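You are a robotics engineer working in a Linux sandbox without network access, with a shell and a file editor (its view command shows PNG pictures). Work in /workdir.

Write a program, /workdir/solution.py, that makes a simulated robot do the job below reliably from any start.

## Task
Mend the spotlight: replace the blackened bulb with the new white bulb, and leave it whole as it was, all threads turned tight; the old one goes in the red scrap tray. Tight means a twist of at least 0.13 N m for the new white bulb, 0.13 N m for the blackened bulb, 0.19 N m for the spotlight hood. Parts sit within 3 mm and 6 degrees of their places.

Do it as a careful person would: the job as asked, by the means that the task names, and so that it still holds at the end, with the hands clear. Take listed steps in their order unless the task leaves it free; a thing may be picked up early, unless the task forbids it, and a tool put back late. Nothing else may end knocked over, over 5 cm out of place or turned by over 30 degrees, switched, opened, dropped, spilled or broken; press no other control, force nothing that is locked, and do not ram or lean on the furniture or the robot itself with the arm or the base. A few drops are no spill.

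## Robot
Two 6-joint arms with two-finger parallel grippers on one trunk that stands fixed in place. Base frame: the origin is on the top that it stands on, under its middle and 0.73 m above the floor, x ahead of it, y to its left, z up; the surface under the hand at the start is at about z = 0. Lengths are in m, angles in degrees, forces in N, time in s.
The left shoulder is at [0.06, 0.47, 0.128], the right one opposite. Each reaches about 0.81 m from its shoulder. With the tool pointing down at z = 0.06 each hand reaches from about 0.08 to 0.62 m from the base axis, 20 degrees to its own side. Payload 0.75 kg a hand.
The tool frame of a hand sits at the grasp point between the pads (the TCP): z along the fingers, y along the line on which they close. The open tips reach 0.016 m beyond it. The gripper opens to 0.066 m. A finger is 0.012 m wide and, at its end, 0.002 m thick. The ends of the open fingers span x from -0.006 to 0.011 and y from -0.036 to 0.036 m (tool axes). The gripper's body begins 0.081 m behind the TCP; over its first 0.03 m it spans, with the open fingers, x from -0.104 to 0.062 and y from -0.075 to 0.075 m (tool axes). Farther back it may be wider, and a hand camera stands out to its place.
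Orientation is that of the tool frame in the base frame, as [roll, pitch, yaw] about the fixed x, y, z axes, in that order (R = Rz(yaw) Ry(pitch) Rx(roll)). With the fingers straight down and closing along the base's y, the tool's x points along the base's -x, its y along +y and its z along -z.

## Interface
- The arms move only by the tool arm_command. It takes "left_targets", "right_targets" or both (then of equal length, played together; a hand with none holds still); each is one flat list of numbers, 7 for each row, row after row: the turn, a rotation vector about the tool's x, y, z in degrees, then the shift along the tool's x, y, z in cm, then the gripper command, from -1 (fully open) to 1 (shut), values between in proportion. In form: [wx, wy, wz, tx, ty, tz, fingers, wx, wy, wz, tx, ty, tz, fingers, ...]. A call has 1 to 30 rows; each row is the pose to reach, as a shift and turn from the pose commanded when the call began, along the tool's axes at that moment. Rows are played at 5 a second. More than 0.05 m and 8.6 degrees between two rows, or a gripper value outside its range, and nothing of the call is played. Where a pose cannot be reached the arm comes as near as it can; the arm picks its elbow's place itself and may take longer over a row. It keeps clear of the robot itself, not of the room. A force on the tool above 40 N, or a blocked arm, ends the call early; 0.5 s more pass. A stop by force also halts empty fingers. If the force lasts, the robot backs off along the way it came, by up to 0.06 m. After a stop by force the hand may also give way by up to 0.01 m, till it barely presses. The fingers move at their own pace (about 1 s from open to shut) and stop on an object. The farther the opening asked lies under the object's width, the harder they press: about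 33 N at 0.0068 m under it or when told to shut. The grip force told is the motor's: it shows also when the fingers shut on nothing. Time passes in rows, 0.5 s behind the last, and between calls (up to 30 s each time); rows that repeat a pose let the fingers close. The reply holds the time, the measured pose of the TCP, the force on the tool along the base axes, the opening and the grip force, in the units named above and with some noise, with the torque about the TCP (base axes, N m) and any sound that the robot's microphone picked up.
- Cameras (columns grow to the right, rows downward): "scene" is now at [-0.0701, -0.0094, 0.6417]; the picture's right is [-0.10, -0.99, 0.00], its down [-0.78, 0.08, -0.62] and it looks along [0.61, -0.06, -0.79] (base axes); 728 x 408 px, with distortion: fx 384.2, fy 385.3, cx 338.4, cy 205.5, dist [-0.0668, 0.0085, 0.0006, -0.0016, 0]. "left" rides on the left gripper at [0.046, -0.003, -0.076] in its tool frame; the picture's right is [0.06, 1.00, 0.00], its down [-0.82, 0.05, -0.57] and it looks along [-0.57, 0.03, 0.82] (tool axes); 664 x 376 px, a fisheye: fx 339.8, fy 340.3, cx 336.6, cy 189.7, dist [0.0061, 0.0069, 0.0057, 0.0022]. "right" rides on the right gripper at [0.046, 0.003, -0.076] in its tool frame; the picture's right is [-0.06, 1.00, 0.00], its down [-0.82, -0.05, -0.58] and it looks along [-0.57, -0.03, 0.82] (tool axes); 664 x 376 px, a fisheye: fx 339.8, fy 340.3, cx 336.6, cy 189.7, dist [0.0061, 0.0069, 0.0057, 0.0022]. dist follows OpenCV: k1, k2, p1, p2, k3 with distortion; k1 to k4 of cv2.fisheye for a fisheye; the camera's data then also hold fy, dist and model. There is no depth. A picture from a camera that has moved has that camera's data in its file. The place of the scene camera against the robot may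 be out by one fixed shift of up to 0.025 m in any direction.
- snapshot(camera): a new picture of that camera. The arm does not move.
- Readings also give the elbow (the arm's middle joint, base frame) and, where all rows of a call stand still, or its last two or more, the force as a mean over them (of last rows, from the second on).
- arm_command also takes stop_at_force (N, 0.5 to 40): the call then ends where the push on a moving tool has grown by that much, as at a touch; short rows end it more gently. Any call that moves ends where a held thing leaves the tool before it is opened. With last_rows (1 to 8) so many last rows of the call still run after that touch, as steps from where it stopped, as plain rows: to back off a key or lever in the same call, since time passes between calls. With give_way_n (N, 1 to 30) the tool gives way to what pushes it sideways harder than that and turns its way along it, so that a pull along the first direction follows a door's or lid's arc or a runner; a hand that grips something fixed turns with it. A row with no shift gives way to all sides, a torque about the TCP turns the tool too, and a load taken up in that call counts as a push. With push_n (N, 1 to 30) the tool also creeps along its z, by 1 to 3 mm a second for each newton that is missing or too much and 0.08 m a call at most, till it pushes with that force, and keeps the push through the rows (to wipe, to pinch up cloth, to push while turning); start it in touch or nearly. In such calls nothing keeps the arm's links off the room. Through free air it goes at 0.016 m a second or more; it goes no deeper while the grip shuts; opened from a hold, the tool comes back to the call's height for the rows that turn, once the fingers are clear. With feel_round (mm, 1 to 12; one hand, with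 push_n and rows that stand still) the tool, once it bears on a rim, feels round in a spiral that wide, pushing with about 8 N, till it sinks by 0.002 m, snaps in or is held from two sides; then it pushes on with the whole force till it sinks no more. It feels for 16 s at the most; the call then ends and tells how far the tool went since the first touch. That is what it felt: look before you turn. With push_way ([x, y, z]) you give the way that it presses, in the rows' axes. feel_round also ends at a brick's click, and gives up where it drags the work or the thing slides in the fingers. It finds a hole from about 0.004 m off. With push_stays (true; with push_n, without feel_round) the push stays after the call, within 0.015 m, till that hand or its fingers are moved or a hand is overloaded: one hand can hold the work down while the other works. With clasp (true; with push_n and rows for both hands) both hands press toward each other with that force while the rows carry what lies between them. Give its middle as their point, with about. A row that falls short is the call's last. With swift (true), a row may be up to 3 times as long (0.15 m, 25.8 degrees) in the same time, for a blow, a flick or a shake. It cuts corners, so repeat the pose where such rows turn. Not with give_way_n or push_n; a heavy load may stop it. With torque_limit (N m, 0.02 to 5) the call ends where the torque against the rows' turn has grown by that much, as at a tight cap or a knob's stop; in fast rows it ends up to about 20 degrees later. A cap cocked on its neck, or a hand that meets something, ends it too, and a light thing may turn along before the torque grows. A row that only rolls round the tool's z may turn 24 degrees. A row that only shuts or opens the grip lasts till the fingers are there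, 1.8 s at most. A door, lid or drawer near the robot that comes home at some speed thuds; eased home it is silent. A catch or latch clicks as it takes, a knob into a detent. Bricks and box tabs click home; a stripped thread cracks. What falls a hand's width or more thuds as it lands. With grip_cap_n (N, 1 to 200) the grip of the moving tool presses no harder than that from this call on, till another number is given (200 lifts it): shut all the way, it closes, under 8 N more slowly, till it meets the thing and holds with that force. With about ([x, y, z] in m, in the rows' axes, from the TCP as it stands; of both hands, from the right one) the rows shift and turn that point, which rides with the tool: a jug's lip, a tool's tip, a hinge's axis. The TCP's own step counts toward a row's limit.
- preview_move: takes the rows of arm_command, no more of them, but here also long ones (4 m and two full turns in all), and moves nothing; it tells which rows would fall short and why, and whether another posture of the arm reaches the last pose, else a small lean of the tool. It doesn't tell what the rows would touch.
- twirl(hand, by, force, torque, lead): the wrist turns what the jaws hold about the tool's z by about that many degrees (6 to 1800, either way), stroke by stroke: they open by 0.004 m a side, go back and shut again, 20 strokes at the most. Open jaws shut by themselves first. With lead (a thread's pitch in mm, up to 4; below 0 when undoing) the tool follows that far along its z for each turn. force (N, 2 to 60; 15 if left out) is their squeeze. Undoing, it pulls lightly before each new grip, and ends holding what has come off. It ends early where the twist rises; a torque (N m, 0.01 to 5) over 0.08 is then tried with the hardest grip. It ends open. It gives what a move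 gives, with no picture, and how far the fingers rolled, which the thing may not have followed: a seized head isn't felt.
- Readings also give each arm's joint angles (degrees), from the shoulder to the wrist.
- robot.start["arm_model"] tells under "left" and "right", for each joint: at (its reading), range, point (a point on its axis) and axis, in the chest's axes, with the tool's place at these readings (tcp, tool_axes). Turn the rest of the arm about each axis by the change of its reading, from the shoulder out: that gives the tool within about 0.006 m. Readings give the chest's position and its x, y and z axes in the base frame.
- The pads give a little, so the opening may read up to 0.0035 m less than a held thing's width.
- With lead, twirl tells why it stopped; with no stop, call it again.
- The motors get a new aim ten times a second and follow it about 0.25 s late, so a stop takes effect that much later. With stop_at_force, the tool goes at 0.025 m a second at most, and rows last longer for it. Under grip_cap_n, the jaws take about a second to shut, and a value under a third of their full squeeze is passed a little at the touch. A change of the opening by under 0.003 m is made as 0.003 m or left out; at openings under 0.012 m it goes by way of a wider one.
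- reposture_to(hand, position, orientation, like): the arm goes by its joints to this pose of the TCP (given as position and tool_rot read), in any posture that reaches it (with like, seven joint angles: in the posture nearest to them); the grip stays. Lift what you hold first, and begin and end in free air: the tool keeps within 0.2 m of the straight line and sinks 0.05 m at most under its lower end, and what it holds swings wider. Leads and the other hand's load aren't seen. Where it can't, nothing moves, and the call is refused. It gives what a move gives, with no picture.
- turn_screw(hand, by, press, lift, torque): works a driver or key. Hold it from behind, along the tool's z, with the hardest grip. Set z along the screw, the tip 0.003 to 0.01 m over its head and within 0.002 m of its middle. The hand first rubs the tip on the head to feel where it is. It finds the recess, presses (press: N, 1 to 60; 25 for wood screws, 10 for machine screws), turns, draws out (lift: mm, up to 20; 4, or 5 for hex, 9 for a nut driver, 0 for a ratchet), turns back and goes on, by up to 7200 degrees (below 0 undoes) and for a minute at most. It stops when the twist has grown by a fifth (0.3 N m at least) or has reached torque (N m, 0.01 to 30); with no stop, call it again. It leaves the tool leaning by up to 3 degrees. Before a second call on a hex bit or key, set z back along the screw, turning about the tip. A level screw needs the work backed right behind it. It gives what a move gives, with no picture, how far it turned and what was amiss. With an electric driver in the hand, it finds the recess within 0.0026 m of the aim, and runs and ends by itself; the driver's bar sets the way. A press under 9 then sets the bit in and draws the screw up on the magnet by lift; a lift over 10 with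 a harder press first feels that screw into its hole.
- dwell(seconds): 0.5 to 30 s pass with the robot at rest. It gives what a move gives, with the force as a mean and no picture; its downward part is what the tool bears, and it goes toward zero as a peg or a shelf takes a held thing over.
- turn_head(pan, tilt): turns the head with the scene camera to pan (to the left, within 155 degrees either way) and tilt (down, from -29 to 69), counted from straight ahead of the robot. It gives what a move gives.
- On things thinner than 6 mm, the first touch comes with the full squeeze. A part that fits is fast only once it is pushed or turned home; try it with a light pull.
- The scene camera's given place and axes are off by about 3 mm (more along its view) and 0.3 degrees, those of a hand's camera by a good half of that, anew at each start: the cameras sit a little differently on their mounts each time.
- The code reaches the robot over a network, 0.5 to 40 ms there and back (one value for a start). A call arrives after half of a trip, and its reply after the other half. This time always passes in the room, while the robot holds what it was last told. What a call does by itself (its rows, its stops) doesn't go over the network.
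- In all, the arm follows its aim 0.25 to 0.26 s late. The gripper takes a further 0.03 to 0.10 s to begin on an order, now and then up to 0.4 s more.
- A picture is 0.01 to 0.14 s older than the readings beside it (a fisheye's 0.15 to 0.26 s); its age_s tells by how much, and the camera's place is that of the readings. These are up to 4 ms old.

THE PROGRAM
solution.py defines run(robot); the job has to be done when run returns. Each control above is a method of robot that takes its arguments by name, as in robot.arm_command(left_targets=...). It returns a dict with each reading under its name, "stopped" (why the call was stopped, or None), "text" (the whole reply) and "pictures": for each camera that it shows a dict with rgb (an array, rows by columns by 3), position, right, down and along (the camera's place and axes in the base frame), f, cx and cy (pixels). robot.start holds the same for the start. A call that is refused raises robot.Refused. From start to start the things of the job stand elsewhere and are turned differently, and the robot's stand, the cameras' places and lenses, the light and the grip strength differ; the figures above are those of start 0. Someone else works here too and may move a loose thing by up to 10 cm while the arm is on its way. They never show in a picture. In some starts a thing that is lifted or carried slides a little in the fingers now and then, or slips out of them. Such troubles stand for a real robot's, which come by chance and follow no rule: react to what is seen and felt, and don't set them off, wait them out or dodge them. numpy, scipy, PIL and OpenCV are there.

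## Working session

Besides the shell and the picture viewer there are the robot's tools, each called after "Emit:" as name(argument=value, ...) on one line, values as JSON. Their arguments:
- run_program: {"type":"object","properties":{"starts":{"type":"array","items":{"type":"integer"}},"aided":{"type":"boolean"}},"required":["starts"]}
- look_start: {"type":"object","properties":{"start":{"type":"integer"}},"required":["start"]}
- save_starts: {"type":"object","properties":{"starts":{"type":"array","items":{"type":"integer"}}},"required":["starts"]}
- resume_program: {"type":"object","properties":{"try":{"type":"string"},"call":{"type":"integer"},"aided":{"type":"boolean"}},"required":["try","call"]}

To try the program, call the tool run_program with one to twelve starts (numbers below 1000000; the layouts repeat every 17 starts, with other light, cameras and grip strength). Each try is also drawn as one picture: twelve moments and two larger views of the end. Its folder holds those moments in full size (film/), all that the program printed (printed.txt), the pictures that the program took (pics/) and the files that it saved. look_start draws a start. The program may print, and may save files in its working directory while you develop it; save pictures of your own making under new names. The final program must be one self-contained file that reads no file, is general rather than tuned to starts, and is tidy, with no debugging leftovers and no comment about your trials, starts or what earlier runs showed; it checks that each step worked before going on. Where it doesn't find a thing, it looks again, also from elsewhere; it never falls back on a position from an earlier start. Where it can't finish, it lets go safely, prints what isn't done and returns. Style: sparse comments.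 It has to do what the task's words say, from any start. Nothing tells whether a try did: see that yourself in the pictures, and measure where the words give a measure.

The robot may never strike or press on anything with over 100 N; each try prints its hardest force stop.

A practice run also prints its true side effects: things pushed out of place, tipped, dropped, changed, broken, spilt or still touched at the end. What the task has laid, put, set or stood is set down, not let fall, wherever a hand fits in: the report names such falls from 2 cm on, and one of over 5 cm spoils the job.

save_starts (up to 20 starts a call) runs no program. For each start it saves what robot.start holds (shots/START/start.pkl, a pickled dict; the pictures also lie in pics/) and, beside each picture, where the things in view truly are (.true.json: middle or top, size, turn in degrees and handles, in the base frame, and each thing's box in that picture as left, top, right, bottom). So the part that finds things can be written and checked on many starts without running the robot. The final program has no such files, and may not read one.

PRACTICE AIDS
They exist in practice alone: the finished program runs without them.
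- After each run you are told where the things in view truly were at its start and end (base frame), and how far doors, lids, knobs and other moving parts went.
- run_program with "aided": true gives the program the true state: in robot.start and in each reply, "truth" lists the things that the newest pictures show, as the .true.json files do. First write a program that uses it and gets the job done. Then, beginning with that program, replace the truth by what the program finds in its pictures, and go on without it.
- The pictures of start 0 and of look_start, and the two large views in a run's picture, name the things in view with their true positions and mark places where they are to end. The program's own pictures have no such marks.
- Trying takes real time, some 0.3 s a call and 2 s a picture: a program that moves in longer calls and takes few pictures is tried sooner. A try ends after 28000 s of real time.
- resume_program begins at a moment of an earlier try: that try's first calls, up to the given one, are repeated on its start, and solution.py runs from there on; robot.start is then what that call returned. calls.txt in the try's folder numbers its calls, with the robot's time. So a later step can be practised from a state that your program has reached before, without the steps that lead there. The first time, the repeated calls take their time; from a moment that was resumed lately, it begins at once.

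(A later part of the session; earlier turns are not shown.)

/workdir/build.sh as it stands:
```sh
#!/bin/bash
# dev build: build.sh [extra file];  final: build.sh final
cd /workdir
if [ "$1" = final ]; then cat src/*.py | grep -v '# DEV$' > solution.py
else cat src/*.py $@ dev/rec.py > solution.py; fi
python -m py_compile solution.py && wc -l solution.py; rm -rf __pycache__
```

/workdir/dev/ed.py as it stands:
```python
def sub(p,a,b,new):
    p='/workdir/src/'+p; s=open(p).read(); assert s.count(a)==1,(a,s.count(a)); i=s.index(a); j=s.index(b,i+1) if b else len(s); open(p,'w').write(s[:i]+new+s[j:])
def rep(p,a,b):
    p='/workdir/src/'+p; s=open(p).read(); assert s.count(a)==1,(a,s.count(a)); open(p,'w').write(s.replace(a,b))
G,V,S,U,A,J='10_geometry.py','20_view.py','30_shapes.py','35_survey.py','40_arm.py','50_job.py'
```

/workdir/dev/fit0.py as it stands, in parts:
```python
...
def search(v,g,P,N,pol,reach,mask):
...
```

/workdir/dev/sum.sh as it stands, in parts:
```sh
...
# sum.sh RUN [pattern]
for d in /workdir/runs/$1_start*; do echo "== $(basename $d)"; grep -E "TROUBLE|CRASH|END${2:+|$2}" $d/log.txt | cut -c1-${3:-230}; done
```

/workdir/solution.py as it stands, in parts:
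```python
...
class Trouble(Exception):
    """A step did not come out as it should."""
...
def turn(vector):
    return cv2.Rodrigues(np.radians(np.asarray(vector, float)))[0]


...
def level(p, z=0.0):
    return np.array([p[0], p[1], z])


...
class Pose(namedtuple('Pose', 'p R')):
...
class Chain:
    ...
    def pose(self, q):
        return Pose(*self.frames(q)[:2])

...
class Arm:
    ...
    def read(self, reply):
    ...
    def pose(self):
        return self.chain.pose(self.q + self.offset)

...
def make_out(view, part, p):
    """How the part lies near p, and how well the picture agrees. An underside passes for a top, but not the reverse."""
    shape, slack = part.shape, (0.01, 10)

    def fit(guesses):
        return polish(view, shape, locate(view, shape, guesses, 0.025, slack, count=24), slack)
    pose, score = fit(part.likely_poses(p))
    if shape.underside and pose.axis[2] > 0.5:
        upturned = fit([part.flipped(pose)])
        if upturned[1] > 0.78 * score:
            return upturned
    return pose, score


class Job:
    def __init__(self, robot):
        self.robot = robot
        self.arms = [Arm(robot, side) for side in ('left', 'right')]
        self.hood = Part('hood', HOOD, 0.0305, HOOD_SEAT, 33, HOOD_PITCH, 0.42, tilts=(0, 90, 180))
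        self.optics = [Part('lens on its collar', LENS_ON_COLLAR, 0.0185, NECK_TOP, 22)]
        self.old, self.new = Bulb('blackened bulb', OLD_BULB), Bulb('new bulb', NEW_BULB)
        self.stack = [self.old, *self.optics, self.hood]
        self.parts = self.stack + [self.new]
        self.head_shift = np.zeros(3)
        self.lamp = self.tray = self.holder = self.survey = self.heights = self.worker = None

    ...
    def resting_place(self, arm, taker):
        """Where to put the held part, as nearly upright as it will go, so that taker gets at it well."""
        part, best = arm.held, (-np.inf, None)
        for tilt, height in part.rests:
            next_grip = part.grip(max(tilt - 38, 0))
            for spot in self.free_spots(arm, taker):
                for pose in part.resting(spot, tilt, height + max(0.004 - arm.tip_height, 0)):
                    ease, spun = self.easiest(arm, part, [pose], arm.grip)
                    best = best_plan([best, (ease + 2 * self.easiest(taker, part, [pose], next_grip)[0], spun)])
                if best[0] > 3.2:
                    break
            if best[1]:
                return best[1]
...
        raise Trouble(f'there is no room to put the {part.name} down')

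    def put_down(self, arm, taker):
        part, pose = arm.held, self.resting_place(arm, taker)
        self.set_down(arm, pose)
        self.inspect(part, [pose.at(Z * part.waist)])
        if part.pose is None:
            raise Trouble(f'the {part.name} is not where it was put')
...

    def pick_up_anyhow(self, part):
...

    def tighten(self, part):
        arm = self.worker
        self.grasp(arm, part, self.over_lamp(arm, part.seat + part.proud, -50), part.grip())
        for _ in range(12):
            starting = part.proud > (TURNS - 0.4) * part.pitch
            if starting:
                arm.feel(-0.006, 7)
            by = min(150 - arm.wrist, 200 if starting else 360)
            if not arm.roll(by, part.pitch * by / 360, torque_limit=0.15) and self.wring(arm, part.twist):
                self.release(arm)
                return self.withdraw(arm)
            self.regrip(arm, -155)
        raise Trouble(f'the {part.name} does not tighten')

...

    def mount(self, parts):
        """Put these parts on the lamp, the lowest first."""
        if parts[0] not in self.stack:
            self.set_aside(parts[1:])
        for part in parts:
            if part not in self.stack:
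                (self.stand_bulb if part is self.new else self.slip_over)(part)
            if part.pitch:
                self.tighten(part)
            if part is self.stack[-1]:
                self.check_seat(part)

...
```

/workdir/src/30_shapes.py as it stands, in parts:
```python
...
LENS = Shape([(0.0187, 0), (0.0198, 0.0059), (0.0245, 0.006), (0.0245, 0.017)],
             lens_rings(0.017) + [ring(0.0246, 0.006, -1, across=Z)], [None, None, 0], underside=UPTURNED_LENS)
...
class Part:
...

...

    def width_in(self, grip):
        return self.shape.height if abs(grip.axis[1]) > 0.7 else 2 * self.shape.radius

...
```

```bash
cd /workdir/dev; cat > e11.py <<'E'
from ed import *
rep(J,"""                return best[1]
        raise Trouble(f'there is no room""","""                return best[1]
        if taker is not arm:
            return self.resting_place(arm, arm)
        raise Trouble(f'there is no room""")
rep(J,"""            raise Trouble(f'the {part.name} is not where it was put')
""","""            raise Trouble(f'the {part.name} is not where it was put')
        if part.shape is LENS and level(part.pose.axis) @ pose.axis < -0.7:
            part.pose = part.flipped(part.pose)  # on edge, it looks much the same either way round
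""")
rep(J,"fit([pose @ Pose(Z * shape.height, turn(X * 180))])","fit([part.flipped(pose)])")
rep(S,"""    def width_in(self, grip):""","""    def flipped(self, pose):
        return pose @ Pose(Z * self.shape.height, turn(X * 180))

    def width_in(self, grip):""")
E
grep -q "def flipped" ../src/30_shapes.py || python e11.py; cd ..; ./build.sh final; cp solution.py versions/final_v3.py; awk 'length>120' solution.py; grep -nE "DEV|log\(|mark\(|keep\(|truth|open\(|pickle" solution.py
python - <<'E'
import ast,re
s=open('/workdir/solution.py').read(); t=ast.parse(s)
names=set()
for n in ast.walk(t):
    if isinstance(n,(ast.FunctionDef,ast.ClassDef)): names.add(n.name)
    elif isinstance(n,ast.Name) and isinstance(n.ctx,ast.Store): names.add(n.id)
    elif isinstance(n,ast.Attribute) and isinstance(n.ctx,ast.Store): names.add(n.attr)
    elif isinstance(n,ast.alias): names.add(n.asname or n.name)
    elif isinstance(n,ast.arg): names.add(n.arg)
print([n for n in names if len(re.findall(r'\b'+re.escape(n)+r'\b',s))<2])
E
grep -n "#" solution.py
```

```text
1661 solution.py
380:    soft = cv2.GaussianBlur(np.log(view.tone + 30), (0, 0), blur)
638:        colour = np.log(cv2.GaussianBlur(np.float32(view.rgb), (0, 0), 1.5) + 4)
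['__matmul__']
969:    # What stands where
1046:    # Moving
1094:    # Seeing parts
1265:    # Taking and putting down
1421:            part.pose = part.flipped(part.pose)  # on edge, it looks much the same either way round
1455:    # The steps
1599:    # When something goes wrong
```

Emit:
run_program(starts=[500,501,502,503,504,505,506,507,508,509,510,511])

```text
start 500: the program ran to its end; ended at 653 s after 498 calls; force stops 0; side effects: none; picture: runs/049_start500/film.png
truly, at the start (base frame, m): swivel spotlight middle [0.157, 0.077, 0.034], turned -89.0 degrees; frosted lens middle [0.112, 0.076, 0.099], turned -89.0 degrees; new white bulb middle [0.285, -0.097, 0.023], turned 48.0 degrees; spotlight hood middle [0.112, 0.076, 0.086], turned -89.0 degrees; dud tray top [0.277, 0.296, 0.004], turned -81.0 degrees; bulb board middle [0.278, -0.136, 0.015], turned -108.0 degrees; leaflet middle [0.541, -0.033, 0.133], turned -80.0 degrees; red scrap tray middle [0.277, 0.296, 0.015], turned -81.0 degrees
truly, at the end (base frame, m): swivel spotlight middle [0.155, 0.078, 0.034], turned -89.0 degrees; frosted lens middle [0.111, 0.078, 0.099], turned -93.0 degrees; spotlight hood middle [0.11, 0.077, 0.086], turned -112.0 degrees; blackened bulb middle [0.286, 0.317, 0.019], turned -108.0 degrees; dud tray top [0.277, 0.296, 0.004], turned -81.0 degrees; red scrap tray middle [0.277, 0.296, 0.015], turned -81.0 degrees; yellow napkin middle [0.287, 0.692, 0.023], its own corners [[0.274, 0.702, 0.007], [0.323, 0.627, 0.005], [0.292, 0.656, 0.046], [0.3, 0.744, 0.005]], 15% lying open; white linen tub middle [0.3, 0.695, 0.015], turned -90.0 degrees; bulb board middle [0.278, -0.136, 0.015], turned -108.0 degrees

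start 501: the program ran to its end; ended at 807 s after 634 calls; force stops 0; side effects: none; picture: runs/049_start501/film.png
truly, at the start (base frame, m): swivel spotlight middle [0.27, -0.098, 0.034], turned -107.0 degrees; frosted lens middle [0.227, -0.085, 0.099], turned -107.0 degrees; new white bulb middle [0.243, -0.289, 0.023], turned 81.0 degrees; spotlight hood middle [0.227, -0.085, 0.086], turned -107.0 degrees; dud tray top [0.246, 0.11, 0.004], turned -82.0 degrees; red scrap tray middle [0.246, 0.11, 0.015], turned -82.0 degrees; bulb board middle [0.277, -0.283, 0.015], turned -79.0 degrees; leaflet middle [0.539, -0.099, 0.133], turned -81.0 degrees
truly, at the end (base frame, m): swivel spotlight middle [0.269, -0.099, 0.034], turned -106.0 degrees; frosted lens middle [0.225, -0.087, 0.099], turned -89.0 degrees; new white bulb middle [0.225, -0.087, 0.058], turned 11.0 degrees; spotlight hood middle [0.225, -0.087, 0.086], turned -120.0 degrees; blackened bulb middle [0.245, 0.127, 0.019], turned -35.0 degrees; dud tray top [0.246, 0.111, 0.004], turned -82.0 degrees; yellow napkin middle [0.287, 0.542, 0.023], its own corners [[0.274, 0.552, 0.007], [0.323, 0.477, 0.005], [0.292, 0.506, 0.046], [0.3, 0.594, 0.005]], 15% lying open; white linen tub middle [0.3, 0.545, 0.015], turned -90.0 degrees; bulb board middle [0.277, -0.283, 0.015], turned -79.0 degrees; red scrap tray middle [0.246, 0.111, 0.015], turned -82.0 degrees
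Trying to put the collar and lens back: the lens has come off its collar
Trying to put the collar and lens back: the collar is not where it was

start 502: the program ran to its end; ended at 638 s after 495 calls; force stops 0; side effects: none; picture: runs/049_start502/film.png
truly, at the start (base frame, m): swivel spotlight middle [0.262, 0.09, 0.034], turned -89.0 degrees; frosted lens middle [0.217, 0.089, 0.099], turned -89.0 degrees; new white bulb middle [0.082, -0.048, 0.015], turned 164.0 degrees; spotlight hood middle [0.217, 0.089, 0.086], turned -89.0 degrees; dud tray top [0.162, 0.277, 0.004], turned -113.0 degrees; red scrap tray middle [0.162, 0.277, 0.015], turned -113.0 degrees; leaflet middle [0.496, 0.076, 0.133], turned -91.0 degrees
truly, at the end (base frame, m): swivel spotlight middle [0.262, 0.09, 0.034], turned -89.0 degrees; frosted lens middle [0.217, 0.089, 0.099], turned -88.0 degrees; spotlight hood middle [0.217, 0.09, 0.086], turned -108.0 degrees; blackened bulb middle [0.141, 0.3, 0.019], turned -49.0 degrees; dud tray top [0.162, 0.277, 0.004], turned -113.0 degrees; yellow napkin middle [0.187, 0.692, 0.023], its own corners [[0.174, 0.702, 0.007], [0.223, 0.627, 0.005], [0.192, 0.656, 0.046], [0.2, 0.744, 0.005]], 15% lying open; red scrap tray middle [0.162, 0.277, 0.015], turned -113.0 degrees; white linen tub middle [0.2, 0.695, 0.015], turned -90.0 degrees

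start 503: the program ran to its end; ended at 769 s after 613 calls; force stops 0; side effects: none; picture: runs/049_start503/film.png
truly, at the start (base frame, m): swivel spotlight middle [0.321, -0.035, 0.034], turned -93.0 degrees; frosted lens middle [0.276, -0.032, 0.099], turned -93.0 degrees; new white bulb middle [0.215, -0.262, 0.018], turned 46.0 degrees; spotlight hood middle [0.276, -0.032, 0.086], turned -93.0 degrees; dud tray top [0.291, 0.182, 0.004], turned -121.0 degrees; red scrap tray middle [0.291, 0.182, 0.015], turned -121.0 degrees; leaflet middle [0.565, 0.008, 0.133], turned -96.0 degrees; bulb board middle [0.254, -0.228, 0.015], turned -60.0 degrees
truly, at the end (base frame, m): swivel spotlight middle [0.319, -0.037, 0.034], turned -92.0 degrees; frosted lens middle [0.274, -0.036, 0.099], turned -93.0 degrees; new white bulb middle [0.274, -0.036, 0.058], turned -97.0 degrees; spotlight hood middle [0.274, -0.036, 0.086], turned -35.0 degrees; blackened bulb middle [0.296, 0.192, 0.019], turned -45.0 degrees; dud tray top [0.291, 0.183, 0.004], turned -121.0 degrees; yellow napkin middle [0.287, 0.592, 0.023], its own corners [[0.274, 0.602, 0.007], [0.323, 0.527, 0.005], [0.292, 0.556, 0.046], [0.3, 0.644, 0.005]], 15% lying open; white linen tub middle [0.3, 0.595, 0.015], turned -90.0 degrees; bulb board middle [0.255, -0.227, 0.015], turned -60.0 degrees; red scrap tray middle [0.291, 0.183, 0.015], turned -121.0 degrees
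Trying to take off the hood: the hood has slipped out of the fingers

start 504: the program ran to its end; ended at 585 s after 461 calls; force stops 0; side effects: none; picture: runs/049_start504/film.png
truly, at the start (base frame, m): swivel spotlight middle [0.201, 0.021, 0.034], turned -69.0 degrees; frosted lens middle [0.159, 0.005, 0.099], turned -69.0 degrees; new white bulb middle [0.278, -0.204, 0.023], turned -124.0 degrees; spotlight hood middle [0.159, 0.005, 0.086], turned -69.0 degrees; dud tray top [0.286, 0.254, 0.004], turned -81.0 degrees; leaflet middle [0.547, -0.1, 0.133], turned -106.0 degrees; red scrap tray middle [0.286, 0.254, 0.015], turned -81.0 degrees; bulb board middle [0.243, -0.189, 0.015], turned -56.0 degrees
truly, at the end (base frame, m): swivel spotlight middle [0.2, 0.021, 0.034], turned -69.0 degrees; frosted lens middle [0.157, 0.005, 0.099], turned -69.0 degrees; spotlight hood middle [0.158, 0.005, 0.086], turned -72.0 degrees; blackened bulb middle [0.306, 0.281, 0.019], turned -118.0 degrees; dud tray top [0.286, 0.254, 0.004], turned -81.0 degrees; yellow napkin middle [0.287, 0.642, 0.023], its own corners [[0.274, 0.652, 0.007], [0.323, 0.577, 0.005], [0.292, 0.606, 0.046], [0.3, 0.694, 0.005]], 15% lying open; white linen tub middle [0.3, 0.645, 0.015], turned -90.0 degrees; red scrap tray middle [0.286, 0.254, 0.015], turned -81.0 degrees; bulb board middle [0.243, -0.189, 0.015], turned -56.0 degrees

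start 505: the program ran to its end; ended at 623 s after 524 calls; force stops 0; side effects: none; picture: runs/049_start505/film.png
truly, at the start (base frame, m): swivel spotlight middle [0.179, -0.137, 0.034], turned -65.0 degrees; frosted lens middle [0.138, -0.156, 0.099], turned -65.0 degrees; new white bulb middle [0.211, -0.383, 0.019], turned -115.0 degrees; spotlight hood middle [0.138, -0.156, 0.086], turned -65.0 degrees; dud tray top [0.246, 0.094, 0.004], turned -94.0 degrees; yellow napkin middle [0.287, 0.492, 0.023], its own corners [[0.274, 0.502, 0.007], [0.323, 0.427, 0.005], [0.292, 0.456, 0.046], [0.3, 0.544, 0.005]], 15% lying open; white linen tub middle [0.3, 0.495, 0.015], turned -90.0 degrees; bulb board middle [0.254, -0.318, 0.015], turned -87.0 degrees; red scrap tray middle [0.246, 0.094, 0.015], turned -94.0 degrees
truly, at the end (base frame, m): swivel spotlight middle [0.178, -0.138, 0.034], turned -64.0 degrees; frosted lens middle [0.139, -0.157, 0.099], turned -66.0 degrees; new white bulb middle [0.138, -0.158, 0.058], turned -60.0 degrees; spotlight hood middle [0.138, -0.158, 0.086], turned -69.0 degrees; blackened bulb middle [0.231, 0.123, 0.019], turned 9.0 degrees; dud tray top [0.246, 0.094, 0.004], turned -94.0 degrees; yellow napkin middle [0.287, 0.492, 0.023], its own corners [[0.274, 0.502, 0.007], [0.323, 0.427, 0.005], [0.292, 0.456, 0.046], [0.3, 0.544, 0.005]], 15% lying open; white linen tub middle [0.3, 0.495, 0.015], turned -90.0 degrees; bulb board middle [0.254, -0.318, 0.015], turned -87.0 degrees; red scrap tray middle [0.246, 0.094, 0.015], turned -94.0 degrees

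start 506: the program ran to its end; ended at 608 s after 479 calls; force stops 0; side effects: none; picture: runs/049_start506/film.png
truly, at the start (base frame, m): swivel spotlight middle [0.349, 0.013, 0.034], turned -91.0 degrees; frosted lens middle [0.304, 0.013, 0.099], turned -91.0 degrees; new white bulb middle [0.195, -0.236, 0.015], turned -120.0 degrees; spotlight hood middle [0.304, 0.013, 0.086], turned -91.0 degrees; dud tray top [0.296, 0.212, 0.004], turned -63.0 degrees; red scrap tray middle [0.296, 0.212, 0.015], turned -63.0 degrees; bulb board middle [0.225, -0.156, 0.015], turned -112.0 degrees; leaflet middle [0.581, 0.007, 0.133], turned -94.0 degrees
truly, at the end (base frame, m): swivel spotlight middle [0.349, 0.013, 0.034], turned -91.0 degrees; frosted lens middle [0.304, 0.014, 0.099], turned -105.0 degrees; spotlight hood middle [0.304, 0.014, 0.086], turned -97.0 degrees; blackened bulb middle [0.304, 0.251, 0.019], turned -121.0 degrees; dud tray top [0.296, 0.212, 0.004], turned -63.0 degrees; yellow napkin middle [0.287, 0.642, 0.023], its own corners [[0.274, 0.652, 0.007], [0.323, 0.577, 0.005], [0.292, 0.606, 0.046], [0.3, 0.694, 0.005]], 15% lying open; white linen tub middle [0.3, 0.645, 0.015], turned -90.0 degrees; red scrap tray middle [0.296, 0.212, 0.015], turned -63.0 degrees; bulb board middle [0.225, -0.156, 0.015], turned -112.0 degrees

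start 507: the program ran to its end; ended at 602 s after 501 calls; force stops 0; side effects: none; picture: runs/049_start507/film.png
truly, at the start (base frame, m): swivel spotlight middle [0.315, -0.026, 0.034], turned -69.0 degrees; frosted lens middle [0.273, -0.043, 0.099], turned -69.0 degrees; new white bulb middle [0.262, -0.157, 0.015], turned -65.0 degrees; spotlight hood middle [0.273, -0.043, 0.086], turned -69.0 degrees; dud tray top [0.235, 0.195, 0.004], turned -88.0 degrees; bulb board middle [0.229, -0.25, 0.015], turned -125.0 degrees; red scrap tray middle [0.235, 0.195, 0.015], turned -88.0 degrees; leaflet middle [0.605, -0.061, 0.133], turned -89.0 degrees
truly, at the end (base frame, m): swivel spotlight middle [0.315, -0.027, 0.034], turned -69.0 degrees; frosted lens middle [0.273, -0.043, 0.099], turned -68.0 degrees; new white bulb middle [0.273, -0.043, 0.058], turned 30.0 degrees; spotlight hood middle [0.273, -0.043, 0.086], turned -69.0 degrees; blackened bulb middle [0.237, 0.208, 0.019], turned -25.0 degrees; dud tray top [0.235, 0.196, 0.004], turned -88.0 degrees; yellow napkin middle [0.287, 0.592, 0.023], its own corners [[0.274, 0.602, 0.007], [0.323, 0.527, 0.005], [0.292, 0.556, 0.046], [0.3, 0.644, 0.005]], 15% lying open; white linen tub middle [0.3, 0.595, 0.015], turned -90.0 degrees; bulb board middle [0.229, -0.25, 0.015], turned -125.0 degrees; red scrap tray middle [0.235, 0.196, 0.015], turned -88.0 degrees

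start 508: the program ran to its end; ended at 612 s after 492 calls; force stops 0; side effects: none; picture: runs/049_start508/film.png
truly, at the start (base frame, m): swivel spotlight middle [0.223, -0.041, 0.034], turned -74.0 degrees; frosted lens middle [0.18, -0.053, 0.099], turned -74.0 degrees; new white bulb middle [0.234, -0.264, 0.019], turned -101.0 degrees; spotlight hood middle [0.18, -0.053, 0.086], turned -74.0 degrees; dud tray top [0.233, 0.189, 0.004], turned -109.0 degrees; bulb board middle [0.282, -0.244, 0.015], turned -86.0 degrees; red scrap tray middle [0.233, 0.189, 0.015], turned -109.0 degrees; leaflet middle [0.579, 0.003, 0.133], turned -94.0 degrees
truly, at the end (base frame, m): swivel spotlight middle [0.222, -0.042, 0.034], turned -73.0 degrees; frosted lens middle [0.179, -0.055, 0.099], turned -73.0 degrees; spotlight hood middle [0.179, -0.055, 0.086], turned -77.0 degrees; blackened bulb middle [0.252, 0.229, 0.019], turned -144.0 degrees; dud tray top [0.233, 0.189, 0.004], turned -109.0 degrees; yellow napkin middle [0.287, 0.592, 0.023], its own corners [[0.274, 0.602, 0.007], [0.323, 0.527, 0.005], [0.292, 0.556, 0.046], [0.3, 0.644, 0.005]], 15% lying open; white linen tub middle [0.3, 0.595, 0.015], turned -90.0 degrees; bulb board middle [0.282, -0.244, 0.015], turned -86.0 degrees; red scrap tray middle [0.233, 0.189, 0.015], turned -109.0 degrees

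start 509: the program ran to its end; ended at 614 s after 499 calls; force stops 0; side effects: none; picture: runs/049_start509/film.png
truly, at the start (base frame, m): swivel spotlight middle [0.301, 0.002, 0.034], turned -81.0 degrees; frosted lens middle [0.257, -0.005, 0.099], turned -81.0 degrees; new white bulb middle [0.386, -0.273, 0.015], turned -99.0 degrees; spotlight hood middle [0.257, -0.005, 0.086], turned -81.0 degrees; dud tray top [0.284, 0.24, 0.004], turned -83.0 degrees; bulb board middle [0.25, -0.193, 0.015], turned -79.0 degrees; red scrap tray middle [0.284, 0.24, 0.015], turned -83.0 degrees; leaflet middle [0.564, -0.029, 0.133], turned -96.0 degrees
truly, at the end (base frame, m): swivel spotlight middle [0.299, 0.0, 0.034], turned -79.0 degrees; frosted lens middle [0.256, -0.008, 0.099], turned -81.0 degrees; spotlight hood middle [0.255, -0.008, 0.086], turned -88.0 degrees; blackened bulb middle [0.271, 0.244, 0.019], turned -12.0 degrees; dud tray top [0.284, 0.24, 0.004], turned -83.0 degrees; yellow napkin middle [0.287, 0.642, 0.023], its own corners [[0.274, 0.652, 0.007], [0.323, 0.577, 0.005], [0.292, 0.606, 0.046], [0.3, 0.694, 0.005]], 15% lying open; white linen tub middle [0.3, 0.645, 0.015], turned -90.0 degrees; red scrap tray middle [0.284, 0.24, 0.015], turned -83.0 degrees; bulb board middle [0.25, -0.193, 0.015], turned -79.0 degrees

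start 510: the program ran to its end; ended at 615 s after 488 calls; force stops 0; side effects: none; picture: runs/049_start510/film.png
truly, at the start (base frame, m): swivel spotlight middle [0.333, -0.043, 0.034], turned -86.0 degrees; frosted lens middle [0.288, -0.046, 0.099], turned -86.0 degrees; new white bulb middle [0.183, -0.178, 0.019], turned -165.0 degrees; spotlight hood middle [0.288, -0.046, 0.086], turned -86.0 degrees; dud tray top [0.21, 0.185, 0.004], turned -92.0 degrees; bulb board middle [0.242, -0.212, 0.015], turned -88.0 degrees; red scrap tray middle [0.21, 0.185, 0.015], turned -92.0 degrees; leaflet middle [0.56, 0.01, 0.133], turned -91.0 degrees
truly, at the end (base frame, m): swivel spotlight middle [0.333, -0.043, 0.034], turned -86.0 degrees; frosted lens middle [0.287, -0.046, 0.099], turned -86.0 degrees; spotlight hood middle [0.288, -0.046, 0.086], turned -88.0 degrees; blackened bulb middle [0.202, 0.196, 0.019], turned -2.0 degrees; dud tray top [0.211, 0.186, 0.004], turned -92.0 degrees; yellow napkin middle [0.287, 0.592, 0.023], its own corners [[0.274, 0.602, 0.007], [0.323, 0.527, 0.005], [0.292, 0.556, 0.046], [0.3, 0.644, 0.005]], 15% lying open; white linen tub middle [0.3, 0.595, 0.015], turned -90.0 degrees; bulb board middle [0.242, -0.212, 0.015], turned -88.0 degrees; red scrap tray middle [0.211, 0.186, 0.015], turned -92.0 degrees

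start 511: the program ran to its end; ended at 653 s after 503 calls; force stops 0; side effects: none; picture: runs/049_start511/film.png
truly, at the start (base frame, m): swivel spotlight middle [0.165, -0.058, 0.034], turned -90.0 degrees; frosted lens middle [0.12, -0.058, 0.099], turned -90.0 degrees; new white bulb middle [0.215, -0.256, 0.018], turned -43.0 degrees; spotlight hood middle [0.12, -0.058, 0.086], turned -90.0 degrees; dud tray top [0.287, 0.208, 0.004], turned -95.0 degrees; bulb board middle [0.271, -0.258, 0.015], turned -74.0 degrees; leaflet middle [0.56, 0.023, 0.133], turned -106.0 degrees; red scrap tray middle [0.287, 0.208, 0.015], turned -95.0 degrees
truly, at the end (base frame, m): swivel spotlight middle [0.165, -0.058, 0.034], turned -90.0 degrees; frosted lens middle [0.12, -0.058, 0.099], turned -90.0 degrees; spotlight hood middle [0.12, -0.058, 0.086], turned -89.0 degrees; blackened bulb middle [0.279, 0.222, 0.019], turned -78.0 degrees; dud tray top [0.287, 0.208, 0.004], turned -95.0 degrees; yellow napkin middle [0.287, 0.592, 0.023], its own corners [[0.274, 0.602, 0.007], [0.323, 0.527, 0.005], [0.292, 0.556, 0.046], [0.3, 0.644, 0.005]], 15% lying open; white linen tub middle [0.3, 0.595, 0.015], turned -90.0 degrees; bulb board middle [0.271, -0.258, 0.015], turned -74.0 degrees; red scrap tray middle [0.287, 0.208, 0.015], turned -95.0 degrees
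```

```bash
cd /workdir; cmp solution.py versions/final_v3.py && echo same; ls runs/049_start503; tail -22 runs/049_start503/calls.txt | cut -c1-260
```

```text
same
calls.txt
film
film.png
pics
printed.txt
solution.py
592 746.3 s arm_command
593 747.0 s arm_command
594 747.8 s arm_command
595 748.5 s arm_command
596 749.2 s arm_command
597 749.9 s arm_command
598 750.6 s arm_command
599 751.3 s arm_command
600 752.0 s arm_command
601 752.9 s arm_command
602 754.4 s arm_command
603 755.6 s arm_command
604 756.3 s arm_command
605 757.2 s arm_command
606 758.2 s dwell
607 758.2 s snapshot
608 759.3 s arm_command
609 763.9 s arm_command
610 767.0 s arm_command
611 768.0 s turn_head
612 769.1 s dwell
613 769.1 s snapshot
```

View /workdir/runs/049_start501/film.png

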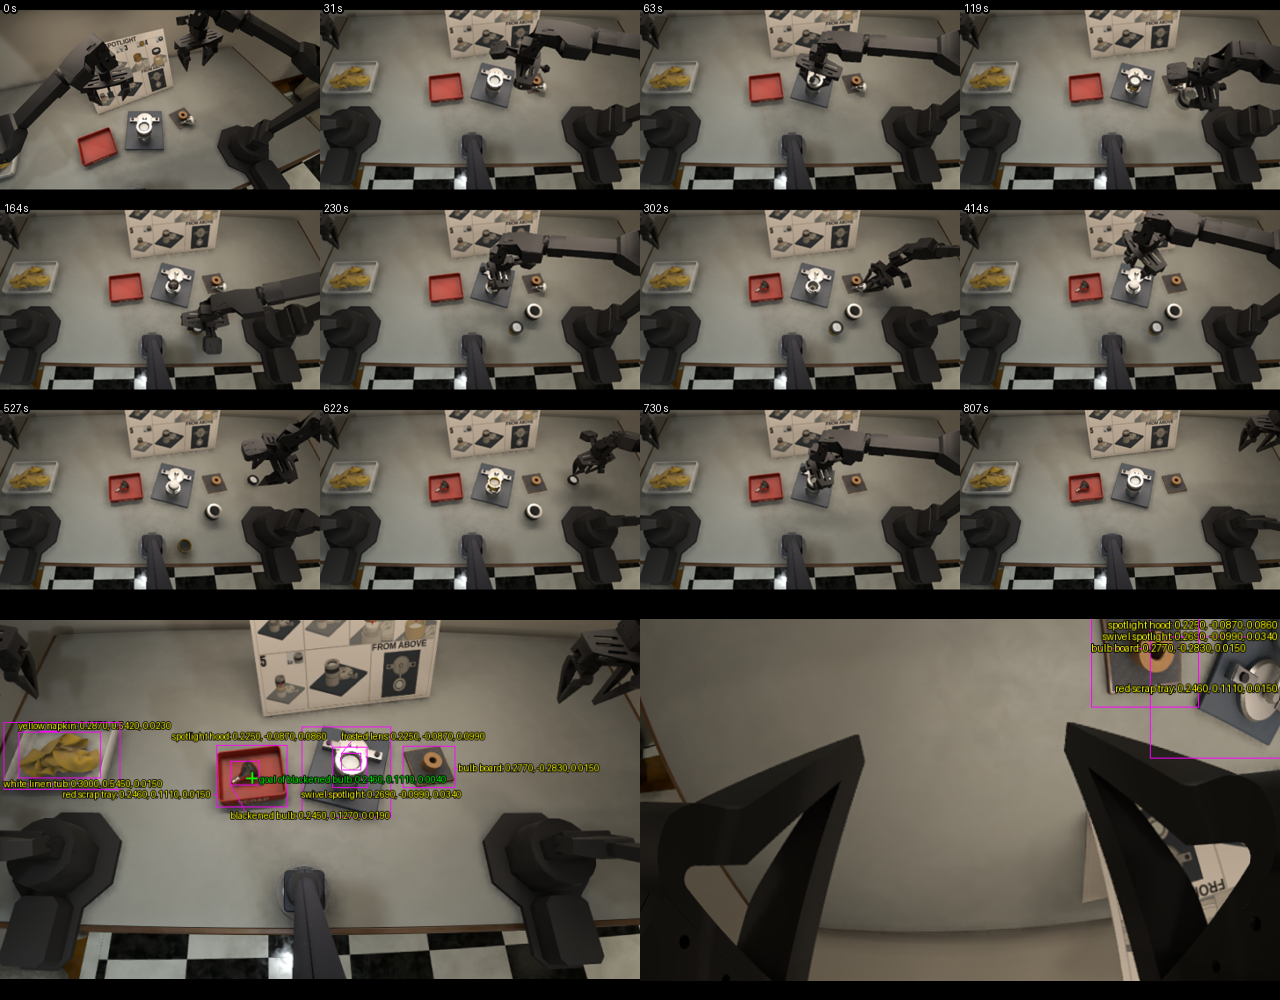

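View /workdir/runs/049_start503/film.png

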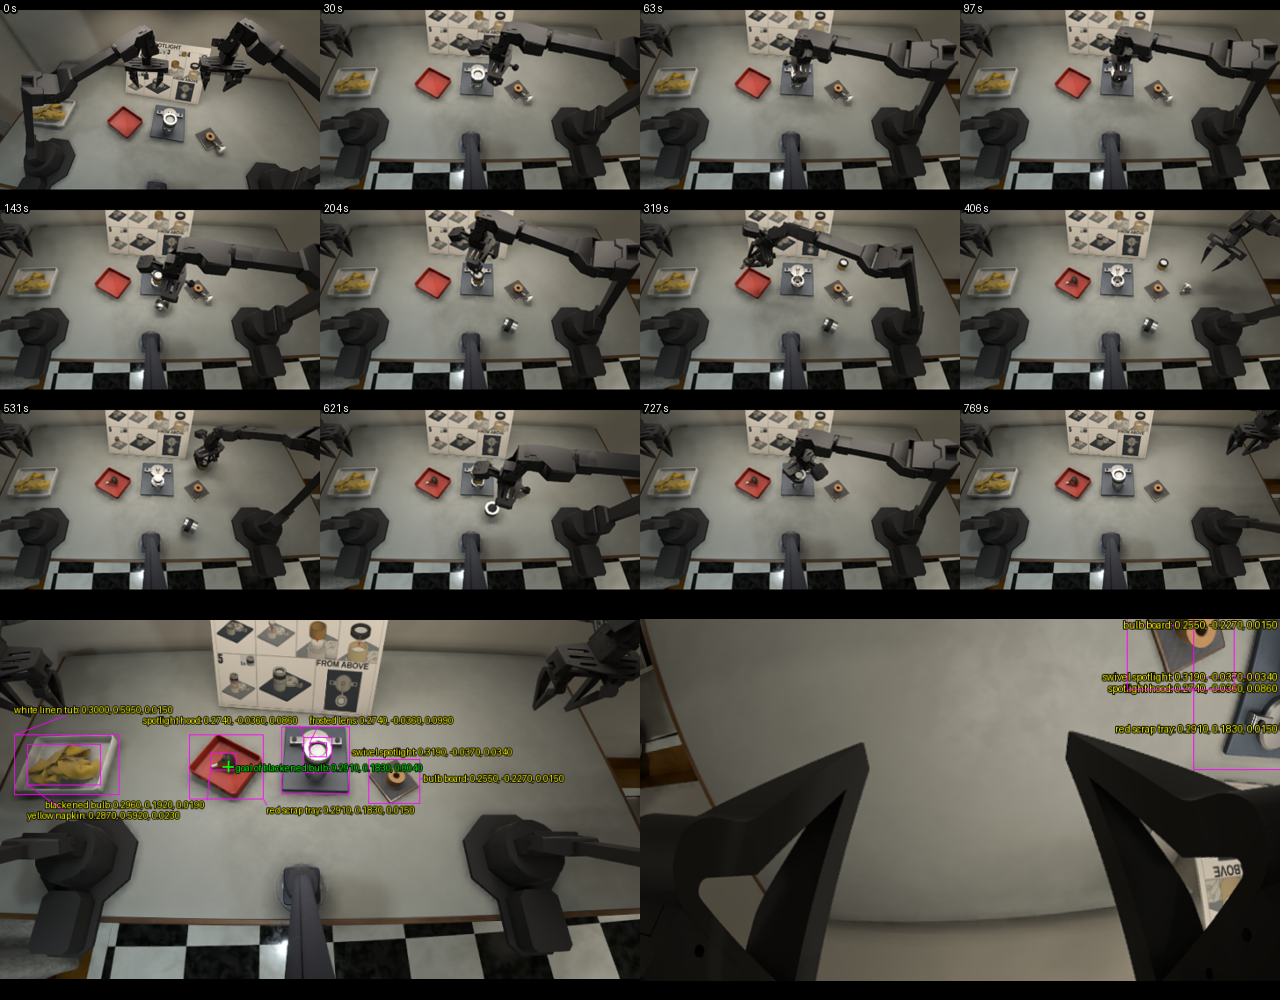

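```bash
cd /workdir; python - <<'E'
import glob,re,numpy as np
def body(f):
    s=''.join(l for l in open(f) if not l.rstrip().endswith('# DEV')); return s[s.index('    def tighten'):s.index('    def mount')]
ref=body('solution.py'); out={'new bulb':[],'hood':[]}
for d in sorted(glob.glob('runs/04[3-8]_start*')):
    if body(d+'/solution.py')!=ref: continue
    part=None; rolls={'new bulb':[],'hood':[]}
    for l in open(d+'/log.txt'):
        m=re.search(r' shut ([a-z ]+) 0',l)
        if m: part=m.group(1)
        w=l.split()
        if len(w)>6 and w[3]=='roll' and part in rolls and float(w[4])>0: rolls[part].append((float(w[4]),float(w[6])))
    for k,r in rolls.items():
        free=[t for by,t in r if by>100][:-1]; last=[t for by,t in r if by==2]
        if free and last: out[k].append((last[-1],np.median(free)))
for k,v in out.items():
    v=np.array(v); net=v[:,0]-v[:,1]
    print(k,len(v),'final reading min %.2f'%v[:,0].min(),'free-running median %.2f'%np.median(v[:,1]),'net min/median/max %.2f %.2f %.2f'%(net.min(),np.median(net),net.max()))
E
head -14 solution.py; cat runs/049_start*/printed.txt | grep -c "Not done"
```

```text
new bulb 49 final reading min 0.32 free-running median 0.03 net min/median/max 0.29 0.43 0.58
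hood 48 final reading min 0.42 free-running median 0.03 net min/median/max 0.38 0.44 0.58
from collections import namedtuple
from itertools import product

import cv2
import numpy as np
from scipy import ndimage
from scipy.spatial.transform import Rotation

X, Y, Z = np.eye(3)
norm = np.linalg.norm


class Trouble(Exception):
    """A step did not come out as it should."""
0
```

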